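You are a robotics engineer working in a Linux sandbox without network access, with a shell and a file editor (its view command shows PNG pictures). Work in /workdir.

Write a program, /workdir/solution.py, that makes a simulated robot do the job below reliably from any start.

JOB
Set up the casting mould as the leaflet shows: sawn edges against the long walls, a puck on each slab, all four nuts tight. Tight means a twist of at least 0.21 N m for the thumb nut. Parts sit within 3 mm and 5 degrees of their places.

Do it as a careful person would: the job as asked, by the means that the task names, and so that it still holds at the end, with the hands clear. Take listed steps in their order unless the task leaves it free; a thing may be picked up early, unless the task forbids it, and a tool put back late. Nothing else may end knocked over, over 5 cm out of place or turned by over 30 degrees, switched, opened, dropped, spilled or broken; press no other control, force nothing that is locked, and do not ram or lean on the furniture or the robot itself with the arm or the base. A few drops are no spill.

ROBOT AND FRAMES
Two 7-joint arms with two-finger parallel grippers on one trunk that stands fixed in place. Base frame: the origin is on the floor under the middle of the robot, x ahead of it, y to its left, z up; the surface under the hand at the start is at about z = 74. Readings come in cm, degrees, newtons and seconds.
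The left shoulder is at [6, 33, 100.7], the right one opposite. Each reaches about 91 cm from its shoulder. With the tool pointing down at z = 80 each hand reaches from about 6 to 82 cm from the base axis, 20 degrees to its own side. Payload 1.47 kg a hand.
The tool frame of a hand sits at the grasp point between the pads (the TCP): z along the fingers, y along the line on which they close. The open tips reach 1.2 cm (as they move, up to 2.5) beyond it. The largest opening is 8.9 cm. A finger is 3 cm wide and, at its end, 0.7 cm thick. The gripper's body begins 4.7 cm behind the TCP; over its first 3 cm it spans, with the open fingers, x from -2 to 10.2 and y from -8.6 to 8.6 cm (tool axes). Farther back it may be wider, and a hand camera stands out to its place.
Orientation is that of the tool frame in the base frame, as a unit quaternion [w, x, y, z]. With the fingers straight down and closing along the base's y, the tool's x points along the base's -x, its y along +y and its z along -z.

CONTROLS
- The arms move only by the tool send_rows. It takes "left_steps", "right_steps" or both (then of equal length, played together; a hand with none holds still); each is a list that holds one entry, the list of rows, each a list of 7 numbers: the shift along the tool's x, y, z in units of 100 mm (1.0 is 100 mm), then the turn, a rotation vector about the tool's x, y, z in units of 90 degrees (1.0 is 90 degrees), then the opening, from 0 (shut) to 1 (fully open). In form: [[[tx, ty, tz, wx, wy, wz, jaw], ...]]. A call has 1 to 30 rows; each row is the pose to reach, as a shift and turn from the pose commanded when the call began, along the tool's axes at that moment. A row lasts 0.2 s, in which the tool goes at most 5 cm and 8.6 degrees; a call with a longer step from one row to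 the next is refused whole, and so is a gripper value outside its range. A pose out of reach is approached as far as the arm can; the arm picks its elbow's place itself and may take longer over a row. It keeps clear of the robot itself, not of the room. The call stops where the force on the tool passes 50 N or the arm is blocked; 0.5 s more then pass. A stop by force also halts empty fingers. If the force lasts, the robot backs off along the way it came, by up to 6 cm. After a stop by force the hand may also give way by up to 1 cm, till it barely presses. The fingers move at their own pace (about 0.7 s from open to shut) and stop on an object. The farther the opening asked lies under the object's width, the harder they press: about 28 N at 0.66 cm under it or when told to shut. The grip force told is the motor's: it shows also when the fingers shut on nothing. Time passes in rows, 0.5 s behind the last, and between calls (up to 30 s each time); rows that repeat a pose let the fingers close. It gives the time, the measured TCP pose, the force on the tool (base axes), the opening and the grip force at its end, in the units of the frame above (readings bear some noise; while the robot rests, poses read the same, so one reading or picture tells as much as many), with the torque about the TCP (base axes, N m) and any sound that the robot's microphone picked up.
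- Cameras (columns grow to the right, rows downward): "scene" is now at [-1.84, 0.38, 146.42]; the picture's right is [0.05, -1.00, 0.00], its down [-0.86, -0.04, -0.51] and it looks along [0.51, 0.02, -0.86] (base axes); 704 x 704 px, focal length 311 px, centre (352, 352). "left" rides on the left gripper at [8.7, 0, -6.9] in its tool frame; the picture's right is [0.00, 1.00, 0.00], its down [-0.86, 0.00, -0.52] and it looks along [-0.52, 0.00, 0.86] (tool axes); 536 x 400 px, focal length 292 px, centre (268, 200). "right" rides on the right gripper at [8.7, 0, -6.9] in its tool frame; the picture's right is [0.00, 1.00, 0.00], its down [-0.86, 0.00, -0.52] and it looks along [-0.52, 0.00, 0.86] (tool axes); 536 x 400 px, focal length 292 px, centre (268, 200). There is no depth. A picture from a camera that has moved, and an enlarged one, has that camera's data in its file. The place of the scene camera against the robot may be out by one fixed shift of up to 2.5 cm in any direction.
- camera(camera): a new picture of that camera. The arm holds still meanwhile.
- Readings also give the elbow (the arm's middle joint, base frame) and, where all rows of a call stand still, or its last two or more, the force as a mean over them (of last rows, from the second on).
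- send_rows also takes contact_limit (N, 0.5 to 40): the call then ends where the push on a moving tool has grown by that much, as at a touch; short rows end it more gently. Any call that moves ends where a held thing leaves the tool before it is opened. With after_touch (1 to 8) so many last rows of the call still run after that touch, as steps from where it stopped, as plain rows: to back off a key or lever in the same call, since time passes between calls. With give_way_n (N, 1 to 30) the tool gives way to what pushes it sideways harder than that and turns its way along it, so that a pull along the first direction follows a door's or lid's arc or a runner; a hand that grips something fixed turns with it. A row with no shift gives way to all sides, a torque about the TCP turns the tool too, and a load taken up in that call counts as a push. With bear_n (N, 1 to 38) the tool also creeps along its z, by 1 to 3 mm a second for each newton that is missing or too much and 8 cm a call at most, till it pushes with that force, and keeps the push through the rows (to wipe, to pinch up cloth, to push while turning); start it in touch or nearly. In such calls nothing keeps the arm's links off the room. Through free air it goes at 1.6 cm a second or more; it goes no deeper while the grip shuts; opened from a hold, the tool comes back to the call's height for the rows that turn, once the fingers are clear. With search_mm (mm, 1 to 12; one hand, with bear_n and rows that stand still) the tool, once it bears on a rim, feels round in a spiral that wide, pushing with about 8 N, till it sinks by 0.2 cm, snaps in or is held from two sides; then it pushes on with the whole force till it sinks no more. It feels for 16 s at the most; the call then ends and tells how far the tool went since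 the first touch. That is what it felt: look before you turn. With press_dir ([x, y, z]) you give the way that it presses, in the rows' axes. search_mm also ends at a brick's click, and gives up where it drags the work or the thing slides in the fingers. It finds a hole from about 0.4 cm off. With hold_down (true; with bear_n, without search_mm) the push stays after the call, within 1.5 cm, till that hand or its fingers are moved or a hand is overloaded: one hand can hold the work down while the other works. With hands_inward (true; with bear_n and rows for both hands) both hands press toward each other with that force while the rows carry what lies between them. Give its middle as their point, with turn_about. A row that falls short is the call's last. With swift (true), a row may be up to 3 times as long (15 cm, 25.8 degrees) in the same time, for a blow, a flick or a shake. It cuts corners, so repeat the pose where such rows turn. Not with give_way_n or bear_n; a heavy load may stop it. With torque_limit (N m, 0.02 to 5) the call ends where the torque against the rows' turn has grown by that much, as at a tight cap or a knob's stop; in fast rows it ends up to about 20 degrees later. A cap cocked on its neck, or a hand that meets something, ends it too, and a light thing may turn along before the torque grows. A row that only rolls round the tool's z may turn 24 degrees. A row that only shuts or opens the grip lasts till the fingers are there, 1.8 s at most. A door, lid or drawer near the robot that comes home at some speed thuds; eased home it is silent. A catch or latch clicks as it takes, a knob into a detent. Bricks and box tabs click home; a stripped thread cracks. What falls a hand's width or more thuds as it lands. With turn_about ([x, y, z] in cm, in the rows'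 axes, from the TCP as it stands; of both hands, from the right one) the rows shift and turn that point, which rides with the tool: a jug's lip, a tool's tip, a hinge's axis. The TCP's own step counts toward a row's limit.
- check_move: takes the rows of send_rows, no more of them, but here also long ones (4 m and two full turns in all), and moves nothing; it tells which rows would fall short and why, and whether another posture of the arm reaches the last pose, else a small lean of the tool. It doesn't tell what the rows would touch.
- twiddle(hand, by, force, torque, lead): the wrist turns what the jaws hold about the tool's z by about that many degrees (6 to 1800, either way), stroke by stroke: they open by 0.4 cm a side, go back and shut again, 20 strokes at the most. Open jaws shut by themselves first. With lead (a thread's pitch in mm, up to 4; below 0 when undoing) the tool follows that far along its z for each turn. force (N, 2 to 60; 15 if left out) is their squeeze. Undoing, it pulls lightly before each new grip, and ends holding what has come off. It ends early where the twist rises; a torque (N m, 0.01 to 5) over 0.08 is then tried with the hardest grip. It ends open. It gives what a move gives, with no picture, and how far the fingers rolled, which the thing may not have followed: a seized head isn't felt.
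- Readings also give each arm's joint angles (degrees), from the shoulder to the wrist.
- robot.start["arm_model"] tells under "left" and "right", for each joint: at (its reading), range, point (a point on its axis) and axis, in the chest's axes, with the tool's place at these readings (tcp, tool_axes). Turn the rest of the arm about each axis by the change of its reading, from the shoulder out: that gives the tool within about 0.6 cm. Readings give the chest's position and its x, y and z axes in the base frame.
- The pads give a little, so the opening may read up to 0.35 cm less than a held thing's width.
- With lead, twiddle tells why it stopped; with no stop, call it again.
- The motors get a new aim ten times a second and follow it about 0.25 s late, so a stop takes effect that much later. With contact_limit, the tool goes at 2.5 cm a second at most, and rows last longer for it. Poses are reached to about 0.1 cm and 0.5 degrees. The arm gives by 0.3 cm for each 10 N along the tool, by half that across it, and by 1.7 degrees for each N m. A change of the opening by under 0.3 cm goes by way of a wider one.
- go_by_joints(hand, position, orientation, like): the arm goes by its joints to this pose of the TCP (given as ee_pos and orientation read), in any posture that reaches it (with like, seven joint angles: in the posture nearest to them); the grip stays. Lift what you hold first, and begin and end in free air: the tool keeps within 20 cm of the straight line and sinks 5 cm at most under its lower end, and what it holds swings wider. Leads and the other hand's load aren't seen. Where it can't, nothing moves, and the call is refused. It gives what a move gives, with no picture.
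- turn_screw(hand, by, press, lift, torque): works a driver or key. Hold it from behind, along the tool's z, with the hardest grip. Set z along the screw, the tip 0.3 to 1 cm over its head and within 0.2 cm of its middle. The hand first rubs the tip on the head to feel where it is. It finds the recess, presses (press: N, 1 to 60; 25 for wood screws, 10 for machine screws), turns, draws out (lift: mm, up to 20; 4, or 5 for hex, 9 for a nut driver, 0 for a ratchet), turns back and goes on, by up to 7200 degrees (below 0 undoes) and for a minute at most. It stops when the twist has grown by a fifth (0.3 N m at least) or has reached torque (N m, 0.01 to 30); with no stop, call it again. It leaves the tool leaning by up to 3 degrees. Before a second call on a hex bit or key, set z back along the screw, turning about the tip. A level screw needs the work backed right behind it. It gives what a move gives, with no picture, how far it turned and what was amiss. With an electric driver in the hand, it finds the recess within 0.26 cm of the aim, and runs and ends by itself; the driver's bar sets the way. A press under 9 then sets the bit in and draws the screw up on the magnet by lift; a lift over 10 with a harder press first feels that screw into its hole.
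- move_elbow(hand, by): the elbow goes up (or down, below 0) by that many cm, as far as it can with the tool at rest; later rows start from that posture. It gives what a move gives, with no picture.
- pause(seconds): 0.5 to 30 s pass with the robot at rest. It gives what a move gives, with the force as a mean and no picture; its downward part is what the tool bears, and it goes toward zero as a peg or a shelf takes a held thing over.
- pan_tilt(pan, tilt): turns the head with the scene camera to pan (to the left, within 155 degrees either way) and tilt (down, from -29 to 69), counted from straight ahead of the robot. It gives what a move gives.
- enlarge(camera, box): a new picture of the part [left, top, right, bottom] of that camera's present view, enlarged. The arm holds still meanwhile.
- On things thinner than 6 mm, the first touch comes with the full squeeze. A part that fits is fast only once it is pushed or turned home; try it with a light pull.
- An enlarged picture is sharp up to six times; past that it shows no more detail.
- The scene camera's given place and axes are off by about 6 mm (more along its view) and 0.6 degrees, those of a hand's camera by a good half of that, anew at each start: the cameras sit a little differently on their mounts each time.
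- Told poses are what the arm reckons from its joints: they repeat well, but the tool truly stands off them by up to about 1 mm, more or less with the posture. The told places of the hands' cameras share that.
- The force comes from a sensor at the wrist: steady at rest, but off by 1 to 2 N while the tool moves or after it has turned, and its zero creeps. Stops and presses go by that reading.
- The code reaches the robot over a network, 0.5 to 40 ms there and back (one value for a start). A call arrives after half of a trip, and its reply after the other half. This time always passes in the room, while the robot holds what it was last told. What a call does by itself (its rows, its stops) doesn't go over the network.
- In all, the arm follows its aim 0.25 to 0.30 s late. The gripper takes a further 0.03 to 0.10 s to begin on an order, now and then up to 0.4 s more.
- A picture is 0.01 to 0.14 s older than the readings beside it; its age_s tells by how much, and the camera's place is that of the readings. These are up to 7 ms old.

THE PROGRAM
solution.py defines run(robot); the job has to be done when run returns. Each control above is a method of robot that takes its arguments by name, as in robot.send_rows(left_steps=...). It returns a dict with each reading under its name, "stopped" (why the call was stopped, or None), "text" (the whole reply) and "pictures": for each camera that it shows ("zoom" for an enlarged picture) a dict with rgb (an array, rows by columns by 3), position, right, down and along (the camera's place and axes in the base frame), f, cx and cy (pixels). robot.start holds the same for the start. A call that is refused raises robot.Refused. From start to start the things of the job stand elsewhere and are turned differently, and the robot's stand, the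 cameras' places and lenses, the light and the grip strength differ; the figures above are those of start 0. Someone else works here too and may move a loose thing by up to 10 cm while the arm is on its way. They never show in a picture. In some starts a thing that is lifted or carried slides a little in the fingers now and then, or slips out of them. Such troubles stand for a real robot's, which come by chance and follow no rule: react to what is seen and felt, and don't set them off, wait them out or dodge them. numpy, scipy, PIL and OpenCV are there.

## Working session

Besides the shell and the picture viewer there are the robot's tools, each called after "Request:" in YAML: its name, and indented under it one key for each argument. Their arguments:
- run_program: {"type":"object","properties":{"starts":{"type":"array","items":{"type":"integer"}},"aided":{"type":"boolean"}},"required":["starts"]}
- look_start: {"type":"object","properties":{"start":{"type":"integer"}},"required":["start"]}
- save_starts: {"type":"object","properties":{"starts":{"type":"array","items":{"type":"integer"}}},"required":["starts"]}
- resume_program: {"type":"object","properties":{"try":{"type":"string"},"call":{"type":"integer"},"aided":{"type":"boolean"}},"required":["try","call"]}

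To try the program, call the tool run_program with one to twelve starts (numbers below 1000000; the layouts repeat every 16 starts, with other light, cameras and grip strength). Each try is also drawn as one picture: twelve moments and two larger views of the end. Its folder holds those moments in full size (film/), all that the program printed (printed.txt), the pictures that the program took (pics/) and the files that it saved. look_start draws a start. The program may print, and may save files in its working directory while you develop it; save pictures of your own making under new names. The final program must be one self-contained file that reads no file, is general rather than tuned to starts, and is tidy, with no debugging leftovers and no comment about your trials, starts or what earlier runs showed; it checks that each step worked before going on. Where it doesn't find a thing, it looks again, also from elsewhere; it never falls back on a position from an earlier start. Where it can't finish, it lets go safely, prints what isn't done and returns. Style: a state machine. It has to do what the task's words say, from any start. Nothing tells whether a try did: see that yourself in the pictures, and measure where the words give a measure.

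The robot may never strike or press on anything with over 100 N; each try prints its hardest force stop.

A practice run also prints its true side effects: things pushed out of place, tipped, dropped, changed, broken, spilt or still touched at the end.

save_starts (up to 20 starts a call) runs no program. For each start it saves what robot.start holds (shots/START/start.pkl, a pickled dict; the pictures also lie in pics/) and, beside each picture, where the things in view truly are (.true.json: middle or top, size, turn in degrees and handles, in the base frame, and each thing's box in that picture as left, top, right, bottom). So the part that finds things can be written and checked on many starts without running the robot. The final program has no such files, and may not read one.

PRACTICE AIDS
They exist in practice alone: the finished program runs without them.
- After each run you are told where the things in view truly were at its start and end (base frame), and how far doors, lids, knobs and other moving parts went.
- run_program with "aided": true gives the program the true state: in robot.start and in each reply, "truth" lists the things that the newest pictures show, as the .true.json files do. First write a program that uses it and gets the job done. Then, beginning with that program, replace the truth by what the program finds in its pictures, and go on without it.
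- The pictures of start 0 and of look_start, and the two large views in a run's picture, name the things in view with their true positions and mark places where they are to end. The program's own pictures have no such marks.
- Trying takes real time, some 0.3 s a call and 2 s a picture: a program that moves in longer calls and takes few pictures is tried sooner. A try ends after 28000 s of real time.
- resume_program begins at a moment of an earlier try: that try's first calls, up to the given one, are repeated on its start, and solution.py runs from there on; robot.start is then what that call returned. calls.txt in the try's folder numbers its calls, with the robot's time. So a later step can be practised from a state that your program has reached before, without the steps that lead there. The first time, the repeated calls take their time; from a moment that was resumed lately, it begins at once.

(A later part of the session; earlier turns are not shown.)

View /workdir/m.png

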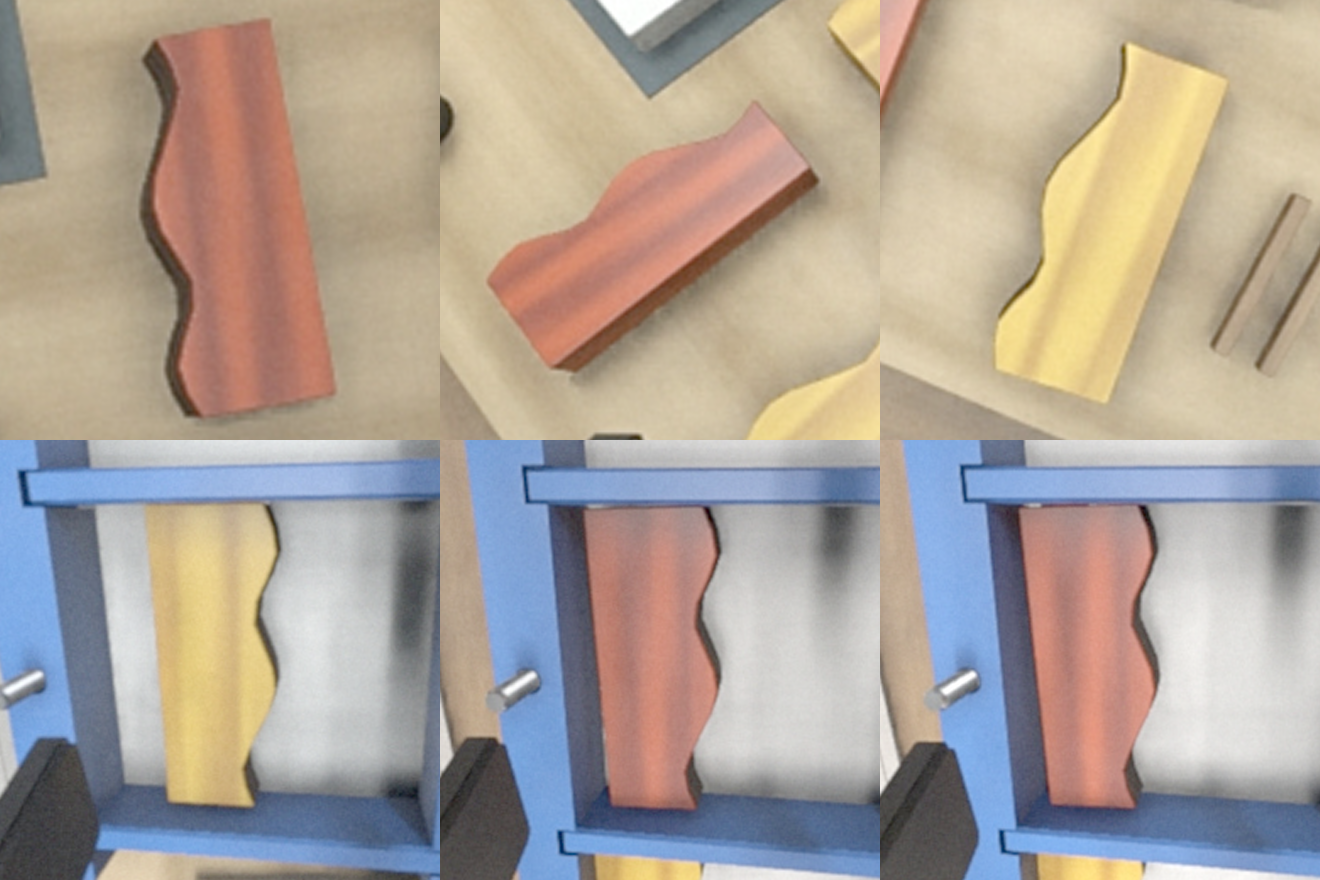

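```bash
cd /workdir && wc -l src/* && cat src/70_hands.py
```

```text
    92 src/10_math.py
   130 src/20_kin.py
   410 src/30_shapes.py
   309 src/40_vision.py
   216 src/45_find.py
   268 src/50_rig.py
   195 src/55_bench.py
   232 src/60_plan.py
   152 src/62_choose.py
   218 src/65_eyes.py
   232 src/70_hands.py
   103 src/75_nuts.py
   204 src/80_job.py
  2761 total

# ---------------------------------------------------------------------------
# Handling
# ---------------------------------------------------------------------------

BOTH_HANDS = dict(hands_inward=True, bear_n=12)
NUDGES = [np.zeros(3)] + [apply(turn(Z, a), radius * X) for radius, angles in
                          ((0.13, (90, 270, 0, 180)), (0.24, range(45, 405, 45))) for a in angles]


class Hands:
    def __init__(self, rig, bench, eyes, planner):
        self.rig, self.bench, self.eyes, self.planner = rig, bench, eyes, planner

    def feel(self, arm, goal, limit=4.0, step=0.3):
        """Goes slowly to the goal, or till the hand touches something. Returns the way that is left."""
        self.rig.play({arm: line(arm.T, goal, step, 3)}, contact_limit=limit)
        return apart(arm.T, goal)[0]

    def stand_off(self, hold, onward):
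        """Brings the open hand to where it can look at the part and then go straight in."""
        arm, rig = hold.arm, self.rig
        if not rig.other(arm).held:
            rig.park(rig.other(arm), self.bench.obstacles())
        arm.jaw = FULL_GAP
        rig.travel(arm, backed(hold.tool, STANDOFF), self.bench.obstacles(), onward)

    def reach_in(self, arm, tool, opening):
        """Goes in from the stand-off till the open fingers are round the part."""
        arm.jaw = opening
        self.rig.drive({arm: line(arm.T, backed(tool, 3.5), 0.9)})
        if abs(arm.gap - opening) > 0.3:
            self.rig.set_jaw(arm, opening)
        left = self.feel(arm, tool)
        if left > 0.45:
            raise Trouble("the fingers met something on their way in")
        if left > 0.15:
            self.rig.move(arm, backed(arm.T, 0.2))

    def grasp(self, hold, body):
        arm = hold.arm
        seen = hold.part if hold.site.aloft else hold.site.origin
        body.T = body.T @ inv(seen) @ hold.pose
        self.reach_in(arm, body.T @ hold.grip, hold.opening)
        self.rig.set_jaw(arm, 0)
        if not -0.55 < arm.gap - hold.width < 0.4 + apart(seen, hold.part)[1] / 40:
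            raise Trouble(f"the {body.shape.name} is not squarely between the pads")
        planned = inv(hold.grip)
        arm.held, arm.grip = body, shift((apply(inv(arm.T), body.p) - planned[:3, 3]) * [1, 0, 1]) @ planned
        arm.width = arm.gap
        body.T = arm.T @ arm.grip

    def check_hold(self, body):
        if any(arm.has_lost_hold() for arm in self.rig.holders(body)):
            raise Trouble(f"the {body.shape.name} slipped out of the fingers")

    def guide(self, body, path, **options):
        """Takes a part through these poses, with one hand or between two."""
        arms = self.rig.holders(body)
        self.rig.play({arm: [T @ inv(body.T) @ arm.T for T in path] for arm in arms},
                      **options, **(BOTH_HANDS if len(arms) == 2 else {}))
        body.T = between(arms[0].T @ arms[0].grip, arms[-1].T @ arms[-1].grip, 0.5)
        self.check_hold(body)

    def bring(self, body, T, onward=anywhere):
        """Carries a part to a pose, over whatever is in the way."""
        arms = self.rig.holders(body)
        if len(arms) == 2:
            high = raised(body.T, max(0, T[2, 3] - body.p[2]))
            self.guide(body, settled(line(body.T, high, 0.8) + line(high, T, 1.0, 2)), contact_limit=15)
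        else:
            self.rig.travel(arms[0], T @ inv(arms[0].grip), self.bench.obstacles(body), onward)
            self.check_hold(body)

    def lift(self, body, height=1.5):
        goal = raised(body.T, height)
        self.guide(body, line(body.T, goal, 0.5), contact_limit=15)
        if goal[2, 3] - body.p[2] > 0.4:
            raise Trouble(f"the {body.shape.name} does not come up")

    def sink(self, body, T, height, limit, step):
        """Lowers a part till it is at a height above the pose T, or touches. Returns its height then."""
        self.guide(body, line(body.T, raised(T, height), step, 1), contact_limit=limit)
        return body.p[2] - T[2, 3]

    def lower(self, body, T):
        """Lowers a part all the way to the pose T, giving way to its guides. Returns the height that is left."""
        arms = self.rig.holders(body)
        unloaded = sum(arm.force for arm in arms)
        for _ in range(5):
            if body.p[2] - T[2, 3] < 0.55 or self.sink(body, T, 0.35, 6, 0.3) < 0.55:
                return self.sink(body, T, -0.3, 3, 0.08)
            T = shift(np.clip((sum(arm.force for arm in arms) - unloaded) / 50, -0.1, 0.1) * [1, 1, 0]) @ T
        return body.p[2] - T[2, 3]

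    def hover(self, body, T):
        """Takes a part from its lookout to a pose just above its place."""
        over = pose(T[:3, :3], np.r_[T[:2, 3], max(T[2, 3], body.p[2])])
        self.guide(body, settled(line(body.T, over, 0.5, 2) + line(over, T, 0.4)), contact_limit=5)

    def feel_in(self, body, T, entry, nudges):
        """Tries spots round the pose T till the part goes in between its guides. Returns that pose, or None."""
        clear = entry + 0.35
        for nudge in nudges:
            aim = shift(nudge) @ T
            self.guide(body, settled([raised(body.T, T[2, 3] + clear - body.p[2]), raised(aim, clear)]))
            height = self.sink(body, aim, entry - 0.75, 2.5, 0.07)
            if height < entry - 0.5:
                return aim
            clear = max(height, entry) + 0.2
        return None

    def look_out(self, body, slot, T, careful):
        """Holds a part where the camera sees both it and its place, and measures them."""
        arms, bench = self.rig.holders(body), self.bench
        aside = unit(((T @ inv(arms[0].grip))[:3, 1] if len(arms) == 1 else X) * [1, 1, 0])
        aside *= np.sign(aside @ (bench.plate.p - T[:3, 3] + arms[0].inward(T[:3, 3])))
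        lookout = shift(aside * (0 if slot.shape in (PUCK, *SLABS) else 2.5)) @ raised(T, slot.entry + HOVER + 0.4)
        load = Hull.joined([arm.load().moved(inv(arm.grip)) for arm in arms])
        while load.moved(lookout).gap(bench.obstacles(body)) < 0.9 and lookout[2, 3] < SWING_LEVEL:
            lookout = raised(lookout, 0.7)
        self.bring(body, lookout, self.planner.can_reach(arms[0], *(U @ inv(arms[0].grip) for U in (lookout, T))))
        self.eyes.line_up(body, T[:3, 3], careful)
        self.check_hold(body)

    def check_room(self, body, T):
        """The hand has to fit into the mould with the part as it now sits in the fingers."""
        arms = self.rig.holders(body)
        if len(arms) == 1 and gripper(arms[0].gap).moved(T @ inv(arms[0].grip)).gap(self.bench.obstacles(body)) < -0.1:
            raise Trouble(f"the {body.shape.name} has slid too far in the fingers")

    def place(self, body, slot, offset):
        """Lines a held part up with its slot by sight and by touch, and lowers it there."""
        for attempt in range(3):
            self.look_out(body, slot, self.bench.aim_for(slot) @ offset, attempt > 0 or slot.shape is SHORT_WALL)
            T = self.bench.aim_for(slot) @ offset
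            self.check_room(body, T)
            self.hover(body, raised(T, slot.entry + 0.45))
            aim = self.feel_in(body, T, slot.entry, NUDGES[:(1, 5, 13)[attempt]]) if slot.entry else T
            if aim is not None and self.lower(body, aim) < (0.3 if attempt < 2 else slot.entry - 1):
                return
            self.lift(body, max(0.3, T[2, 3] + slot.entry + 0.6 - body.p[2]))
        raise Trouble(f"the {slot.name} does not go in")

    def set_down(self, body, hold):
        self.bring(body, hover_over(hold) @ inv(hold.grip), self.planner.can_put(hold))
        self.eyes.measure_grip([self.rig.snap(hold.arm.camera)], body)
        self.hover(body, raised(hold.pose, min(hold.site.entry, 3)))
        if self.lower(body, hold.pose) > 0.8:
            raise Trouble(f"something is under the {body.shape.name}")

    def release(self, arm, opening=0.0):
        """Lets go, draws back and opens wide."""
        arm.held = None
        self.rig.set_jaw(arm, max(opening, arm.gap + 0.5))
        self.withdraw(arm)

    def withdraw(self, arm):
        path = [backed(arm.T, d) for d in (0.4, 1, 1.8, 2.8, 4, 5.5, 6.6, STANDOFF)]
        if gripper(FULL_GAP).moved(path[-1]).gap(self.bench.obstacles()) < 0.8:
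            path += line(path[-1], raised(path[-1], 3), 1.0)
        self.rig.play({arm: settled(path)})
        self.rig.set_jaw(arm, FULL_GAP)

    def get_clear(self, arm):
        """Frees a hand, wherever it is; what it still holds is first lowered till it rests on something."""
        if arm.held:
            self.feel(arm, raised(arm.T, TABLE_TOP - arm.T[2, 3]), 3)
        if arm.held or gripper(FULL_GAP).moved(arm.T).gap(self.bench.obstacles()) < 2.5:
            self.release(arm, arm.gap + 0.8)
        elif arm.gap < FULL_GAP - 0.5:
            self.rig.set_jaw(arm, FULL_GAP)

    def clasp(self, wall):
        """Takes a long wall that stands on the plate by its ends, between the shut fingers of both hands."""
        rig, frame = self.rig, shift(wall.p) @ turn(Z, (heading(wall.T[:3, 1]) + 90) % 180 - 90)
        holds = self.planner.end_holds()
        for arm, T in holds.items():
            high, far = (frame @ shift(x, arm.side, z) @ T for x, z in ((0, 3.5), (self.bench.plate.p[0] + STUD_X - wall.p[0], 7)))
            rig.set_jaw(arm, 0)
            rig.travel(arm, high, self.bench.obstacles(), self.planner.can_reach(arm, high, far, raised(far, -7)))
        rig.drive({arm: line(arm.T, frame @ shift(0, 0.5 * arm.side, 0) @ T, 0.5) for arm, T in holds.items()}, contact_limit=5)
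        rig.play({arm: [arm.T] * 6 for arm in rig.arms}, **BOTH_HANDS)
        gaps = [apply(inv(frame), arm.T[:3, 3])[1] - T[1, 3] for arm, T in holds.items()]
        if abs(gaps[0] - gaps[1]) > 0.8:
            raise Trouble("the hands don't bear on the long wall's ends")
        wall.T = shift(np.mean(gaps) * frame[:3, 1]) @ wall.T
        for arm in rig.arms:
            arm.take(wall)
            arm.width = 0

    def unclasp(self):
        paths = {}
        for arm in self.rig.arms:
            arm.held, clear = None, shift(1.2 * arm.side * Y) @ arm.T
            paths[arm] = line(arm.T, clear, 0.3) + line(clear, backed(clear, STANDOFF + 2), 1.5)
        self.rig.drive(paths)
        for arm in self.rig.arms:
            self.rig.set_jaw(arm, FULL_GAP)

    def drag(self, body):
        """Slides a part into the open, with the shut fingers pressed on it. Returns the arm that did it."""
        rig, obstacles = self.rig, self.bench.obstacles()
        arm, T, way = self.planner.drag(body)
        rig.park(rig.other(arm), obstacles)
        rig.set_jaw(arm, 0)
        rig.travel(arm, raised(T, 2.5), obstacles, self.planner.can_reach(arm, raised(T, 2.5), T, shift(way) @ T))
        if self.feel(arm, raised(T, -0.6), 3, 0.12) < 1.0:
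            pressed = raised(arm.T, -0.2)
            rig.play({arm: line(arm.T, pressed, 0.1) + line(pressed, shift(way) @ pressed, 0.3)}, contact_limit=25)
            body.T = shift(way) @ body.T
        rig.move(arm, raised(arm.T, 1), 0.3)
        self.withdraw(arm)
        return arm

    def push_home(self, slot):
        """Pushes a slab against its wall with the shut fingers. Returns the arm that did it."""
        rig, bench = self.rig, self.bench
        arm, high, start, end, onward = self.planner.push(slot)
        rig.park(rig.other(arm), bench.obstacles())
        rig.set_jaw(arm, 0)
        rig.travel(arm, high, bench.obstacles(), onward)
        if self.feel(arm, start) > 0.3:
            raise Trouble(f"the fingers don't get behind the {slot.name}")
        way = unit(end[:3, 3] - start[:3, 3])
        self.feel(arm, shift(-1.0 * way) @ end, 4, 0.3)
        self.feel(arm, end, 3, 0.07)
        slot.body.T = bench.aim_for(slot)
        eased = shift(-0.5 * way) @ arm.T
        rig.drive({arm: line(arm.T, eased, 0.25) + line(eased, raised(eased, WALL_HEIGHT + 3), 1.3)})
        rig.set_jaw(arm, FULL_GAP)
        return arm
```

```bash
cd /workdir && cat src/80_job.py src/75_nuts.py
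```

```text
# ---------------------------------------------------------------------------
# The job, as a state machine: each state does one step, checks it and returns the next state
# ---------------------------------------------------------------------------

MOST_TROUBLES = 6
MOST_PLANS = 12


class Job:
    def __init__(self, robot):
        self.rig, self.bench = Rig(robot), Bench()
        self.eyes, self.planner = Eyes(self.rig, self.bench), Planner(self.rig, self.bench)
        self.hands = Hands(self.rig, self.bench, self.eyes, self.planner)
        self.wrench = Wrench(self.hands)
        self.slot = self.body = self.plan = self.target = self.stand = None
        self.troubles, self.plans = collections.Counter(), collections.Counter()

    def run(self):
        state = self.begin
        while state:
            state = self.step(state)

    def step(self, state):
        try:
            return state()
        except Trouble as trouble:
            print(f"Trouble: {trouble}")
            self.troubles[self.slot] += 1
            return self.let_go if state == self.put_back else self.report if state == self.let_go else self.put_back

    def begin(self):
        for arm in self.rig.arms:
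            self.rig.park(arm, self.bench.obstacles())
        if self.troubles[self.slot] >= MOST_TROUBLES:
            return self.report
        if not self.bench.plate:
            self.eyes.find_mould()
        return self.survey

    def survey(self):
        self.eyes.survey()
        return self.choose

    def choose(self):
        self.slot = next((slot for slot in self.bench.slots if not slot.done), None)
        self.plans[self.slot] += 1
        if not self.slot:
            return self.review
        if self.plans[self.slot] > MOST_PLANS:
            raise Trouble(f"the {self.slot.name} comes no nearer to its place")
        if self.slot.body:
            return self.tighten if self.slot.shape is NUT else self.push_home
        self.body, self.plan, self.target = self.planner.plan(self.slot)
        return self.approach if self.plan else self.drag_free

    def drag_free(self):
        if not self.eyes.inspect(self.hands.drag(self.body), self.body):
            raise Trouble(f"the {self.body.shape.name} was lost from sight")
        return self.choose

    def approach(self):
        carry, body = self.plan[0], self.body
        self.hands.stand_off(carry.pick, self.planner.can_carry(carry))
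        before = body.T
        score = self.eyes.confirm(self.rig.snap(carry.arm.camera), body)
        distance, degrees = apart(before, body.T)
        if score > LIKELY and distance < 0.7 and degrees < 8:
            return self.pick
        body.T = before
        return self.seek

    def seek(self):
        if not self.eyes.inspect(self.plan[0].arm, self.body):
            raise Trouble(f"the {self.body.shape.name} is not where it was")
        return self.choose

    def pick(self):
        hold, body = self.plan[0].pick, self.body
        self.hands.grasp(hold, body)
        if not self.eyes.sits_as_planned(hold.arm):
            self.hands.release(hold.arm, hold.opening)
            return self.seek
        self.hands.lift(body)
        return self.deliver

    def deliver(self):
        site = self.plan[0].put.site
        if site.origin is None:
            return self.hand_over if site.aloft else self.set_down
        return self.start_nut if self.slot.shape is NUT else self.fit_in

    def hand_over(self):
        give, carry, body = self.plan[0].put, self.plan[1], self.body
        self.hands.bring(body, give.pose, self.planner.can_put(give))
        self.hands.stand_off(carry.pick, self.planner.can_carry(carry))
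        views = [self.rig.snap(arm.camera) for arm in (give.arm, carry.arm)]
        if self.eyes.measure_grip(views, body) < LIKELY:
            raise Trouble(f"the {body.shape.name} is not seen in the hand as it should be")
        seen = Body(body.shape, body.T)
        track(views[1:], [seen], [0.1] * 3 + [0.5] * 3, seen.T, [])
        self.hands.grasp(carry.pick, seen)
        carry.arm.held = body
        self.plan.pop(0)
        self.hands.release(give.arm, give.opening)
        self.rig.park(give.arm, self.bench.obstacles())
        return self.deliver

    def set_down(self):
        put = self.plan[0].put
        self.hands.set_down(self.body, put)
        self.hands.release(put.arm, put.opening)
        self.body.T = self.body.shape.resting(levelled(put.part), Body(self.body.shape, put.part).bottom())
        if self.eyes.confirm(self.rig.snap(put.arm.camera), self.body) < LIKELY:
            return self.seek
        if put.site is self.target and self.body.moved_since(put.part) < 1.5:
            self.rig.park(put.arm, self.bench.obstacles())
            return self.fit_in_with_both_hands
        return self.choose

    def fit_in(self):
        put = self.plan[0].put
        self.hands.place(self.body, self.slot, inv(put.site.origin) @ put.pose)
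        self.hands.release(put.arm, put.opening)
        return self.verified([put.arm])

    def fit_in_with_both_hands(self):
        self.hands.clasp(self.body)
        self.stand = self.body.T
        self.hands.place(self.body, self.slot, np.eye(4))
        self.hands.unclasp()
        return self.verified(self.rig.arms)

    def push_home(self):
        self.body = self.slot.body
        return self.verified([self.hands.push_home(self.slot)])

    def verified(self, arms):
        """Looks with these hands whether the part is in its slot."""
        views, slot, body = [self.rig.snap(arm.camera) for arm in arms], self.slot, self.body
        slot.body = None
        self.eyes.follow_mould(views, body.p)
        body.T = levelled(raised(body.T, self.bench.pose_of(slot)[2, 3] - body.p[2]))
        if self.eyes.confirm(views[0], body) < LIKELY or not self.bench.has_entered(slot, body):
            raise Trouble(f"the {slot.name} is not seen in its place")
        self.bench.enter(slot, body)
        return self.choose

    def start_nut(self):
        put = self.plan[0].put
        self.wrench.start(self.body, self.slot, put)
        self.hands.release(put.arm, put.opening)
        self.bench.enter(self.slot, self.body)
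        return self.tighten

    def tighten(self):
        self.wrench.tighten(self.slot)
        self.slot.done = True
        return self.choose

    def review(self):
        """Looks the finished mould over from all round."""
        for arm in self.rig.arms:
            self.rig.park(arm, self.bench.obstacles())
        zooms, views, _ = self.eyes.tour(())
        if self.eyes.check_mould(zooms[:1] + views):
            self.eyes.survey()
        return self.report if all(slot.done for slot in self.bench.slots) else self.choose

    def put_back(self):
        """After trouble: sets down what is still held."""
        hands, body = self.hands, self.body
        for arm in self.rig.arms:
            if arm.held:
                self.rig.call("pause", seconds=1)
                arm.held = None if arm.has_lost_hold() else arm.held
        arms = self.rig.holders(body) if body else []
        if len(arms) == 2:
            hands.bring(body, raised(self.stand, STUD_HEIGHT + 1))
            hands.lower(body, self.stand)
        elif arms:
            arm, hold = arms[0], self.plan[0].pick
            hands.get_clear(self.rig.other(arm))
            self.rig.park(self.rig.other(arm), self.bench.obstacles())
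            if hold.site.aloft:
                hold = self.bench.stage_for(body).hold(arm, hold.grip_number) or self.plan[0].put
            hands.lift(body, max(0.5, PLATE_TOP + STUD_HEIGHT + 0.7 - body.bottom()))
            hands.set_down(body, hold)
        return self.let_go

    def let_go(self):
        if all(arm.held for arm in self.rig.arms):
            self.hands.unclasp()
        for arm in self.rig.arms:
            self.hands.get_clear(arm)
        return self.begin if self.troubles[self.slot] <= MOST_TROUBLES else self.report

    def report(self):
        undone = [slot.name for slot in self.bench.slots if not slot.done]
        print("Not done: " + ", ".join(undone) if undone else "The mould is set up and all four nuts are tight.")


def run(robot):
    Job(robot).run()

# ---------------------------------------------------------------------------
# The thumb nuts
# ---------------------------------------------------------------------------

THREAD_PITCH = 0.125
THREAD_START = 0.67
NUT_WIDTH = 3.05
SEATING_TWIST, WANTED_TWIST = 0.17, 0.32


class Wrench:
    def __init__(self, hands):
        self.hands, self.rig, self.bench, self.eyes = hands, hands.rig, hands.bench, hands.eyes

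    def stroke(self, arm, axis, degrees, press=0.0):
        """Turns the gripped nut clockwise till the twist rises. Returns how far it went, and whether that stopped it."""
        start = arm.T
        path = arc(raised(start, -press), axis, -degrees, 8, -THREAD_PITCH * degrees / 360)
        stopped = self.rig.play({arm: path + path[-1:]}, torque_limit=SEATING_TWIST)
        return apart(start, arm.T)[1], bool(stopped)

    def is_caught(self, arm):
        """Whether the thread holds the gripped nut against a light pull."""
        start = arm.T
        caught = self.hands.feel(arm, raised(start, 0.6), 3, 0.06) > 0.2
        if caught:
            self.rig.move(arm, start)
        return caught

    def start(self, nut, slot, hold):
        """Sets a held nut on its stud and turns it till the thread has caught."""
        arm, hands = hold.arm, self.hands
        for attempt in range(3):
            hands.look_out(nut, slot, self.bench.pose_of(slot) @ hold.flip, attempt > 0)
            T = self.bench.pose_of(slot) @ hold.flip
            for nudge in NUDGES[:(1, 5, 13)[attempt]]:
                hands.hover(nut, shift(nudge) @ raised(T, slot.entry + 0.3))
                if hands.sink(nut, shift(nudge) @ T, THREAD_START - 0.3, 3, 0.06) < slot.entry + 0.1:
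                    self.stroke(arm, nut.p, (hold.site.spins - 1) * SPIN_STEP, 0.08)
                    if self.is_caught(arm):
                        return
                hands.lift(nut, max(0.1, T[2, 3] + slot.entry + 0.5 - nut.p[2]))
        raise Trouble(f"the {slot.name} does not catch")

    def locate(self, arm, slot):
        """Measures where the stud is, and how high the nut sits on it."""
        view, nut = self.rig.snap(arm.camera), slot.body
        seen = self.eyes.follow_mould([view], nut.p)
        home = self.bench.pose_of(slot)
        nut.T = raised(home, nut.p[2] - home[2, 3])
        if not seen or track([view], [nut], [0.03, 0.03, 0.3, 0.5, 0.5, 0.01], shift(nut.p), self.bench.scenery()) < 0.45:
            raise Trouble(f"the {slot.name} is not seen on its stud")
        return float(np.clip(nut.p[2] - home[2, 3], 0, slot.entry))

    def twist(self, arm, axis):
        """The torque on the hand about the stud."""
        return arm.torque[2] + np.cross(arm.T[:3, 3] - axis, arm.force)[2] / 100

    def cinch(self, arm, axis):
        """Grips hard and turns in small steps, reading the twist at rest. Tells whether it came up to that wanted."""
        rig = self.rig
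        rig.play({arm: [arm.T] * 3})
        unloaded = self.twist(arm, axis)
        rig.set_jaw(arm, 0)
        turned, step, twist = 0.0, 0.5, 0.0
        while turned < 25:
            rig.play({arm: settled([turned_about(arm.T, axis, Z, -step)])})
            turned, gain, twist = turned + step, self.twist(arm, axis) - unloaded - twist, self.twist(arm, axis) - unloaded
            if twist > WANTED_TWIST:
                return True
            step = float(np.clip(step * 0.08 / max(gain, 0.04), 0.3, 2.0))
        return False

    def tighten(self, slot):
        """Runs a started nut down stroke by stroke, and makes it tight."""
        rig, hands = self.rig, self.hands
        hold, degrees, onward = hands.planner.strokes(slot)
        arm = hold.arm
        hands.stand_off(hold, onward)
        height = self.locate(arm, slot)

        def start():
            return raised(self.bench.pose_of(slot), height) @ hold.flip @ hold.grip

        hands.reach_in(arm, start(), hold.opening)
        total = unseen = 0
        for _ in range(round(3600 / degrees) + 4):
            axis = self.bench.pose_of(slot)[:3, 3]
            rig.set_jaw(arm, NUT_WIDTH - 0.28)
            turned, seated = self.stroke(arm, axis, degrees)
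            total, unseen, height = total + turned, unseen + turned, max(0, height - THREAD_PITCH * turned / 360)
            rig.set_jaw(arm, hold.opening)
            rig.play({arm: settled(arc(arm.T, axis, turned, 18)[:-1] + [start()])}, swift=True)
            if (seated or (height < 0.02 and unseen > 500)) and self.cinch(arm, axis):
                slot.body.T = self.bench.pose_of(slot)
                hands.release(arm, hold.opening)
                return
            if seated or unseen > 500:
                slot.body.T = raised(self.bench.pose_of(slot), height)
                height, unseen = (height + self.locate(arm, slot)) / 2, 0
                rig.move(arm, start())
        raise Trouble(f"the {slot.name} does not get tight")
```

```bash
cd /workdir && cat src/50_rig.py src/55_bench.py
```

```text
# ---------------------------------------------------------------------------
# The robot: arms, moves and pictures
# ---------------------------------------------------------------------------

ROWS_PER_CALL = 30
CRUISE_LEVELS = TABLE_TOP + np.array([0, 5.8, 8, 10.3, 12, 16, 22])
SWING_LEVEL = TABLE_TOP + 16


class Trouble(Exception):
    """A step did not go as planned."""


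def anywhere(joints):
    return True


def line(A, B, step=4.0, spin=8.0):
    """Poses from A (left out) to B, at most `step` cm and `spin` degrees apart."""
    distance, degrees = apart(A, B)
    n = int(max(1, np.ceil(distance / step), np.ceil(degrees / spin)))
    return [between(A, B, k / n) for k in range(1, n + 1)]


def sweep(A, B, long_way=False, bow=np.zeros(3)):
    """Poses from A (left out) to B that begin and end gently and bow out by the vector `bow`."""
    _, _, z, w = Rotation.from_matrix((B @ inv(A))[:3, :3]).as_quat(canonical=True)
    twist = np.degrees(2 * np.arctan2(z, w))
    twist -= long_way * np.copysign(360, twist)
    tilt, way = rotvec(turn(Z, -twist) @ B @ inv(A)), B[:3, 3] - A[:3, 3]
    rows = max((np.linalg.norm(way) + np.pi * np.linalg.norm(bow)) / 4.6, (abs(twist) + np.linalg.norm(tilt)) / 8.2)
    if rows < 0.01:
        return []
    speeds = np.r_[0.25, 0.6, np.ones(max(0, int(np.ceil(rows - 1.7)))), 0.6, 0.25]
    return [pose((turn(Z, s * twist) @ turn(tilt, s) @ A)[:3, :3], A[:3, 3] + s * way + np.sin(np.pi * s) * bow)
            for s in np.cumsum(speeds) / speeds.sum()]


def arc(T, point, degrees, step, rise=0.0):
    """Poses from T (left out) round the vertical through a point, which begin and end gently."""
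    speeds = np.r_[0.4, np.ones(max(0, int(np.ceil(abs(degrees) / step - 0.8)))), 0.4]
    return [turned_about(raised(T, s * rise), point, Z, s * degrees) for s in np.cumsum(speeds) / speeds.sum()]


def settled(path):
    """The path, with time at its end for the arm to come to rest."""
    return list(path) + [path[-1]] * 2


def backed(T, distance):
    return T @ shift(0, 0, -distance)


class Arm:
    def __init__(self, name, start):
        self.name, self.camera = name, Camera(name)
        self.kinematics = Kinematics(start["arm_model"][name], start["chest position"])
        self.side = self.kinematics.side
        self.rest = tool_pose(self.kinematics.shoulder + [30, 16 * self.side, 1], -20 * self.side, 10)
        self.rest_joints = self.kinematics.joints(self.rest)
        self.held = self.grip = self.width = None
        self.read(start)
        self.jaw = self.gap

    def read(self, reply):
        w, *xyz = reply[f"{self.name}_orientation"]
        self.T = pose(Rotation.from_quat([*xyz, w]).as_matrix(), reply[f"{self.name}_ee_pos"])
        self.gap, self.squeeze = reply[f"{self.name}_finger_gap"], reply[f"{self.name}_grip_force"]
        self.force, self.torque, self.joints = (np.array(reply[f"{self.name}_{key}"], float)
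                                                for key in ("wrist_force", "torque", "joint angles"))
        if self.held:
            self.held.T = self.T @ self.grip

    def take(self, body):
        self.held, self.grip = body, inv(self.T) @ body.T

    def has_lost_hold(self):
        return self.gap < self.width - 0.5

    def load(self):
        """The gripper with what it holds, in the tool's frame."""
        return Hull.joined([gripper(self.gap)] + ([self.held.shape.hull.moved(self.grip)] if self.held else []))

    def links(self):
        return Solids([rod(a - 0.6 * r * unit(b - a), b + 0.6 * r * unit(b - a), r)
                       for a, b, r in self.kinematics.links(self.joints)])

    def after(self, joints, path):
        """The joint angles at the end of a path, or None if the arm can't follow it."""
        passed = self.kinematics.follow(joints, path)
        return np.vstack([joints, passed])[-1] if len(passed) == len(path) else None

    def inward(self, point):
        return unit((self.kinematics.shoulder - point) * [1, 1, 0])

    def above(self, T):
        """A pose near T that is high enough for a swing."""
        rise = max(0, SWING_LEVEL - self.load().moved(T).points[:, 2].min())
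        options = [shift(rise * (Z + share * self.inward(T[:3, 3]))) @ T for share in (0, 0.5, 1)]
        return options[np.argmin(np.minimum(self.kinematics.strain(options), 50) + [0, 0.2, 0.5])]


class Rig:
    def __init__(self, robot):
        self.robot = robot
        self.arms = self.left, self.right = Arm("left", robot.start), Arm("right", robot.start)
        self.head = Camera("scene")
        self.overview = None

    def other(self, arm):
        return self.right if arm is self.left else self.left

    def holders(self, body):
        return [arm for arm in self.arms if arm.held is body]

    def call(self, control, **arguments):
        try:
            reply = getattr(self.robot, control)(**arguments)
        except self.robot.Refused as refusal:
            raise Trouble(f"{control} was refused: {refusal}") from None
        for arm in self.arms:
            if f"{arm.name}_ee_pos" in reply:
                arm.read(reply)
        return reply

    def play(self, paths, **options):
        """Takes each arm through its list of poses. Returns why that ended early, or None."""
        count, starts = max(len(path) for path in paths.values()), {arm: arm.T for arm in paths}
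        for first in range(0, count, ROWS_PER_CALL):
            steps = {}
            for arm, path in paths.items():
                poses = (list(path) + [path[-1]] * (count - len(path)))[first:first + ROWS_PER_CALL]
                jaw = float(np.clip(arm.jaw / FULL_GAP, 0, 1))
                rows = [to_vector(inv(starts[arm]) @ T) / [10, 10, 10, 90, 90, 90] for T in poses]
                steps[f"{arm.name}_steps"], starts[arm] = [[row.tolist() + [jaw] for row in rows]], poses[-1]
            stopped = self.call("send_rows", **steps, **options)["stopped"]
            if stopped:
                return stopped
        return None

    def move(self, arm, goal, step=4.0, **options):
        return self.play({arm: settled(line(arm.T, goal, step))}, **options)

    def set_jaw(self, arm, gap):
        arm.jaw = gap
        self.play({arm: [arm.T] * 2})

    def drive(self, paths, **options):
        """Like play, but the arms have to get through."""
        stopped = self.play({arm: settled(path or [arm.T]) for arm, path in paths.items()}, **options)
        if stopped:
            raise Trouble(stopped)
        if any(path and apart(arm.T, path[-1])[0] > 1.0 for arm, path in paths.items()):
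            raise Trouble("a move fell short")

    def route(self, arm, joints, start, goal, load, obstacles, onward, other_joints):
        """A way for the load that is free, as low and as straight as can be, or None.

        `onward` tells whether the arm can go on from the joint angles that it ends with.
        """
        other_links = self.other(arm).kinematics.balls(other_joints)
        ends = [load.moved(T) for T in (start, goal)]
        end_gaps = [hull.gap(obstacles) for hull in ends]
        inward, tried = arm.inward((start[:3, 3] + goal[:3, 3]) / 2), set()

        def clear(T):
            hull = load.moved(T)
            away = [np.linalg.norm((hull.points - end.points)[:, :2], axis=1).min() for end in ends]
            return hull.gap(obstacles, 1.6) > min(1.5, *(gap - 0.15 + 0.15 * d for gap, d in zip(end_gaps, away)))

        for bow, long_way in itertools.product((0, 5, 12, -8, 22), (False, True)):
            failures = 0
            for level in CRUISE_LEVELS[int(apart(start, goal)[0] > 8):]:
                rises = [max(0, level - hull.points[:, 2].min()) for hull in ends]
                if (bow, long_way, *rises) in tried or failures > 1:
                    continue
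                tried.add((bow, long_way, *rises))
                A, B = (shift(rise * Z + max(0, rise - 4) * 0.06 * max(bow, 0) * inward) @ T
                        for rise, T in zip(rises, (start, goal)))
                path = sweep(start, A) + sweep(A, B, long_way, bow * inward) + sweep(B, goal)
                if not all(map(clear, path)):
                    continue
                passed = np.vstack([joints, arm.kinematics.follow(joints, path)])
                if (len(passed) > len(path) and onward(passed[-1])
                        and all(gap_between_balls(arm.kinematics.balls(q), other_links) > 0 for q in passed[1::2])):
                    return path
                failures += 1
        return None

    def glide(self, arm, goal, obstacles, onward=anywhere):
        """Goes to the goal round the obstacles, out of the present posture. Tells whether there was a way."""
        other = self.other(arm)
        obstacles = Hull.joined([obstacles, gripper(other.gap).moved(other.T)])
        path = self.route(arm, arm.joints, arm.T, goal, arm.load(), obstacles, onward, other.joints)
        if path:
            self.drive({arm: path})
        return path is not None

    def posture_for(self, arm, goal, obstacles, onward=anywhere):
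        """Joint angles above the goal from which the arm can come down to it and go on, or None."""
        high = arm.above(goal)
        postures, strains = arm.kinematics.postures(high)
        for k in np.argsort(strains[0])[[0, 2, 3, 5]]:
            if np.isfinite(strains[0, k]):
                joints = arm.after(postures[0, k], sweep(high, goal))
                if joints is not None and onward(joints):
                    return postures[0, k]
        return None

    def travel(self, arm, goal, obstacles, onward=anywhere):
        """Goes up, swings over into a fresh posture, and comes down to the goal."""
        distance, degrees = apart(arm.T, goal)
        if distance < 0.2 and degrees < 1:
            return
        if (arm.held or (distance < 12 and degrees < 45)) and self.glide(arm, goal, obstacles, onward):
            return
        posture = self.posture_for(arm, goal, obstacles, onward)
        if posture is not None:
            rise = sweep(arm.T, arm.above(arm.T))
            if rise:
                self.play({arm: rise})
            if not self.swing(arm, posture, obstacles):
                if self.swing(arm, arm.rest_joints, obstacles) or self.glide(arm, arm.rest, obstacles):
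                    self.swing(arm, posture, obstacles)
        if not self.glide(arm, goal, obstacles):
            raise Trouble(f"no free way for the {arm.name} hand")

    def park(self, arm, obstacles):
        if apart(arm.T, arm.rest)[0] > 1:
            self.travel(arm, arm.rest, obstacles)

    def swing(self, arm, joints, obstacles):
        """Goes by the joints into a posture, if that way is free. Tells whether it did."""
        poses = [arm.kinematics.forward(q)[2] for q in np.linspace(arm.joints, joints, 12)]
        if any(arm.load().moved(T).gap(obstacles) < 2 for T in poses[1:]):
            return False
        *xyz, w = Rotation.from_matrix(poses[-1][:3, :3]).as_quat().tolist()
        try:
            self.call("go_by_joints", hand=arm.name, position=poses[-1][:3, 3].tolist(), orientation=[w, *xyz],
                      like=joints.tolist())
        except Trouble:
            return False
        return apart(arm.T, poses[-1])[0] < 1.5

    def view_of(self, picture, camera):
        parts = [solids for arm in self.arms
                 for solids in (gripper(arm.gap).solids.moved(arm.T).grown(0.25), arm.links())]
        view = View(picture, camera, Solids.joined(parts))
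        for arm in self.arms:
            if camera is arm.camera:
                view.told = arm.T @ HAND_CAMERA
        return view

    def snap(self, camera):
        view = self.view_of(self.call("camera", camera=camera.name)["pictures"][camera.name], camera)
        if camera is self.head:
            self.overview = view
        return view

    def zoom(self, points):
        """An enlarged picture from the head that takes in these points."""
        size = self.overview.size
        pixels = self.overview.project(points)
        side = int(np.clip(np.ptp(pixels, axis=0).max() + 8, size.min() / 6, size.min()))
        left, top = np.clip((pixels.min(0) + pixels.max(0) - side) / 2, 0, size - side).astype(int).tolist()
        reply = self.call("enlarge", camera="scene", box=[left, top, left + side, top + side])
        return self.view_of(reply["pictures"]["zoom"], self.head)

# ---------------------------------------------------------------------------
# What is known of the bench
# ---------------------------------------------------------------------------

WALL_HEIGHT = 2 * LONG_WALL.half[2]
BAR_TOP = WALL_HEIGHT + 2 * BAR.half[2]


@dataclasses.dataclass(eq=False)
class Slot:
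    """A part's place on the plate; `entry` is how far it slides down between guides to get there."""
    name: str
    shape: Shape
    T: np.ndarray
    entry: float
    body: Body = None
    done: bool = False


def leaflet_slots():
    """The places of the parts, in the order of the leaflet's steps."""
    rows, sides = {"far": 1, "near": -1}, {"left": 1, "right": -1}
    quarters = [(f"{row} {side}", rows[row], sides[side]) for row in rows for side in sides]
    slab_x, slab_top = STUD_X - LONG_WALL.half[1] - RED_SLAB.half[1], 2 * RED_SLAB.half[2]
    slots = []

    def add(where, shape, x, y, bottom, yaw, entry):
        slots.append(Slot(f"{where} {shape.name}", shape, shift(x, y, bottom + shape.half[2]) @ turn(Z, yaw), entry))

    for row, a in rows.items():
        add(row, LONG_WALL, a * STUD_X, 0, 0, a * 90, STUD_HEIGHT)
    for side, b in (("left", 1), ("middle", 0), ("right", -1)):
        add(side, SHORT_WALL, 0, b * GROOVE_STEP, 0, 0, WALL_HEIGHT)
    for where, a, b in quarters:
        add(where, YELLOW_SLAB if a == b else RED_SLAB, a * slab_x, b * STUD_Y, 0, a * 90, WALL_HEIGHT)
    for where, a, b in quarters:
        add(where, PUCK, a * (slab_x + 0.1), b * STUD_Y, slab_top, 0, 0)
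    for side in ("right", "left"):
        add(side, BAR, 0, sides[side] * STUD_Y, WALL_HEIGHT, 0, STUD_HEIGHT - WALL_HEIGHT)
    for where, a, b in quarters:
        add(where, NUT, a * STUD_X, b * STUD_Y, BAR_TOP, 0, STUD_HEIGHT - BAR_TOP)
    return slots


def levelled(T):
    """The pose turned so that its most nearly vertical axis is vertical."""
    axis = T[:3, np.abs(T[2, :3]).argmax()]
    axis = axis * np.sign(axis[2])
    return turned_about(T, T[:3, 3], unit(np.cross(axis, Z)), angle(axis, Z))


def on_its_side(body):
    """Whether a part has to be turned over before it can go into the mould."""
    return min(angle((body.T @ flip)[:3, 2], Z) for flip in body.shape.flips) > 50


class Bench:
    def __init__(self):
        self.slots, self.parts = leaflet_slots(), []
        self.table = Body(TABLE, shift(0, 0, TABLE_TOP))
        self.plate = self.board = self.leaflet = None

    def assembly(self):
        return [self.plate] + [slot.body for slot in self.slots if slot.body]

    def loose_parts(self, shape=None):
        return [b for b in self.parts if b not in self.assembly() and shape in (None, b.shape)]

    def missing(self, shape):
        return KIT[shape] - sum(b.shape is shape for b in self.parts)

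    def scenery(self, *without):
        return [b for b in (self.table, self.board, self.leaflet, self.plate, *self.parts) if b and b not in without]

    def obstacles(self, *without):
        return Hull.joined([b.hull() for b in self.scenery(*without)])

    def settle(self, body):
        """Lays a part that was seen nearly flat on the table, the board or the plate exactly so, if nothing props it."""
        corners, T = body.shape.corners, levelled(body.T)
        around = self.obstacles(body).near(body.p, body.shape.half[0] + 4)
        if body.shape.round and abs(T[2, 2]) < 0.5:
            T = body.T
        for level in (TABLE_TOP, BOARD_TOP, BOARD_TOP + RAIL_HEIGHT, PLATE_TOP):
            flat = body.shape.resting(T, level)
            change = np.abs(apply(flat, corners) - apply(body.T, corners))[:, 2].max()
            borne = around.solids.distance(np.r_[body.p[:2], level - 0.3][None])[0] < 0
            if change < 0.25 or (change < 0.8 and borne and body.shape.hull.moved(flat).gap(around) > -0.1):
                body.T = flat
                return
        body.T = raised(body.T, -np.clip(body.hull().gap(around), -0.2, 0.3))

    def pose_of(self, slot):
        return self.plate.T @ slot.T

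    def aim_for(self, slot):
        """The slot's pose, going by the walls that guide the part, since these have some play."""
        T = self.pose_of(slot)
        if slot.shape is SHORT_WALL:
            far, near = (apply(s.body.T @ inv(s.T), (s.T[0, 3], *slot.T[1:3, 3])) for s in self.slots[:2])
            return shift((far + near) / 2) @ turn(Z, heading(far - near))
        if slot.shape in SLABS:
            walls = [s for s in self.slots if s.shape is SHORT_WALL and abs(s.T[1, 3] - slot.T[1, 3]) < GROOVE_STEP]
            middle = np.mean([apply(s.body.T, (slot.T[0, 3], 0, 0)) for s in walls], 0)
            return T @ shift(apply(inv(T), middle)[0], 0, 0)
        return T

    def misplacement(self, slot, body):
        """The shift (in the slot's axes) and the turn by which a part is off a slot."""
        poses = [inv(self.pose_of(slot)) @ body.T @ flip for flip in body.shape.flips]
        return poses[0][:3, 3], min(angle(T[:3, 2], Z) if body.shape.round else apart(T, np.eye(4))[1] for T in poses)

    def is_home(self, slot, body):
        offset, degrees = self.misplacement(slot, body)
        return np.hypot(*offset[:2]) < 0.3 and abs(offset[2]) < 0.3 and degrees < (10 if body.shape.round else 4)

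    def has_entered(self, slot, body):
        """Whether a part is in its slot, or needs only to be pushed or screwed home."""
        (x, y, z), degrees = self.misplacement(slot, body)
        if slot.shape in SLABS:
            return abs(x) < 0.6 and -0.4 < y < 5 and abs(z) < 0.35 and degrees < 8
        if slot.shape is NUT:
            return np.hypot(x, y) < 0.3 and -0.4 < z < slot.entry and degrees < 12
        return self.is_home(slot, body)

    def enter(self, slot, body):
        """Notes that a part is in a slot."""
        body.T = min((body.T @ flip for flip in body.shape.flips), key=lambda T: apart(T, self.pose_of(slot))[1])
        slot.body, slot.done = body, slot.shape is not NUT and self.is_home(slot, body)
        height = body.p[2] if slot.shape is NUT else self.pose_of(slot)[2, 3]
        body.T = levelled(raised(body.T, height - body.p[2]))

    def adopt(self):
        """Enters the loose parts that lie in empty slots."""
        for slot in self.slots:
            for body in self.loose_parts(slot.shape):
                if not slot.body and self.has_entered(slot, body):
                    self.enter(slot, body)

    def site_of(self, body, rolls=(0,)):
        """Where a part lies; for a rough grip it may be taken as if it were rolled a little."""
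        if body.shape.round and abs(body.T[2, 2]) < 0.9999:
            body.T = body.T @ turn(Z, heading(body.T[2, :2]))
        poses = [body.shape.resting(body.T @ turn(X, roll), body.bottom()) for roll in rolls]
        site = Site(body.shape, poses, self.obstacles(body), 4.0, (np.array(rolls) / 16) ** 2)
        site.origin = body.T
        return site

    def site_in(self, slot, body=None):
        """Where the part is let go: a slab short of its wall, to leave room for a finger, and a nut on its stud."""
        T, poses, costs = self.pose_of(slot), [], []
        if slot.shape in SLABS:
            for short, tilt in itertools.product((1.6, 1.9, 2.2, 2.6, 3.2, 4.0), (0, 5, 10, 15)):
                U = T @ shift(0, short, 0)
                U = turned_about(U, U[:3, 3], self.plate.T[:3, 1], -tilt)
                poses.append(slot.shape.resting(U, PLATE_TOP))
                costs.append(0.3 * short + (tilt / 12) ** 2)
        site = Site(slot.shape, poses or [T], self.obstacles(body), slot.entry, costs or 0.0, (0.5, 0.25))
        site.origin, site.spins = T, 5 if slot.shape is NUT else 1
        return site

    def site_before(self, slot):
        """Where a long wall can stand on the plate for both hands to take it by its ends."""
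        shorts = np.arange(4.0, 2 * STUD_X - 2.2, 1.4)
        poses = [self.plate.T @ slot.T @ shift(0, short, 0) for short in shorts]
        return Site(slot.shape, poses, self.obstacles(), STUD_HEIGHT, 0.05 * shorts)

    def stage_for(self, body, ways=(np.eye(4),)):
        """The free spots on the board and the plate."""
        shape, obstacles, poses, costs = body.shape, self.obstacles(body), [], []
        yaws = range(0, 180 if len(shape.flips) == 4 else 360, 20)
        if shape.round:
            yaws = [0] if ways[0][2, 2] == 1 else range(0, 360, 45)
        spots = [(apply(self.board.T, (x, y, 0)), self.board) for x in np.arange(-19, 9, 2.5) for y in range(-39, 40, 3)]
        if not shape.round:
            spots += [(apply(self.plate.T, (x, y, 0)), self.plate) for x in (-3, -1.5, 0) for y in np.arange(-2, 3) * 3.125]
        for spot, support in spots:
            if shape.round and (spot[0] > self.board.p[0] - 13 or obstacles.solids.distance((spot + 3.5 * Z)[None])[0] < 3.45):
                continue
            around, floor = obstacles.near(spot, shape.half[0] + 5), support.solids().subset([0])
            for yaw, way in itertools.product(yaws, ways):
                T = shape.resting(shift(spot) @ turn(Z, yaw) @ way, spot[2])
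                feet = np.c_[apply(T, shape.corners)[:, :2], np.full(len(shape.corners), spot[2] - 0.7)]
                if floor.distance(feet).max() < -0.6 and shape.hull.moved(raised(T, 0.6)).gap(around, 0.6) > 0.55:
                    poses.append(T)
                    costs.append(0.01 * np.linalg.norm(spot - body.p))
        return Site(shape, poses, obstacles, costs=costs)

    def air_for(self, body):
        """Poses above the board at which the hands can meet."""
        spots = itertools.product((-17, -8), (-12, 0, 12), (13, 19))
        poses = [shift(self.board.p[0] + x, y, TABLE_TOP + z) @ turn(Z, side * yaw) @ turn(X, roll) for x, y, z in spots
                 for side in (1, -1) for yaw in (65, 90, 115) for roll in range(0, 360, 30)]
        return Site(body.shape, poses, self.obstacles(body), 0, [0.1 * (T[2, 3] - TABLE_TOP - 13) for T in poses], (1.0,), True)
```

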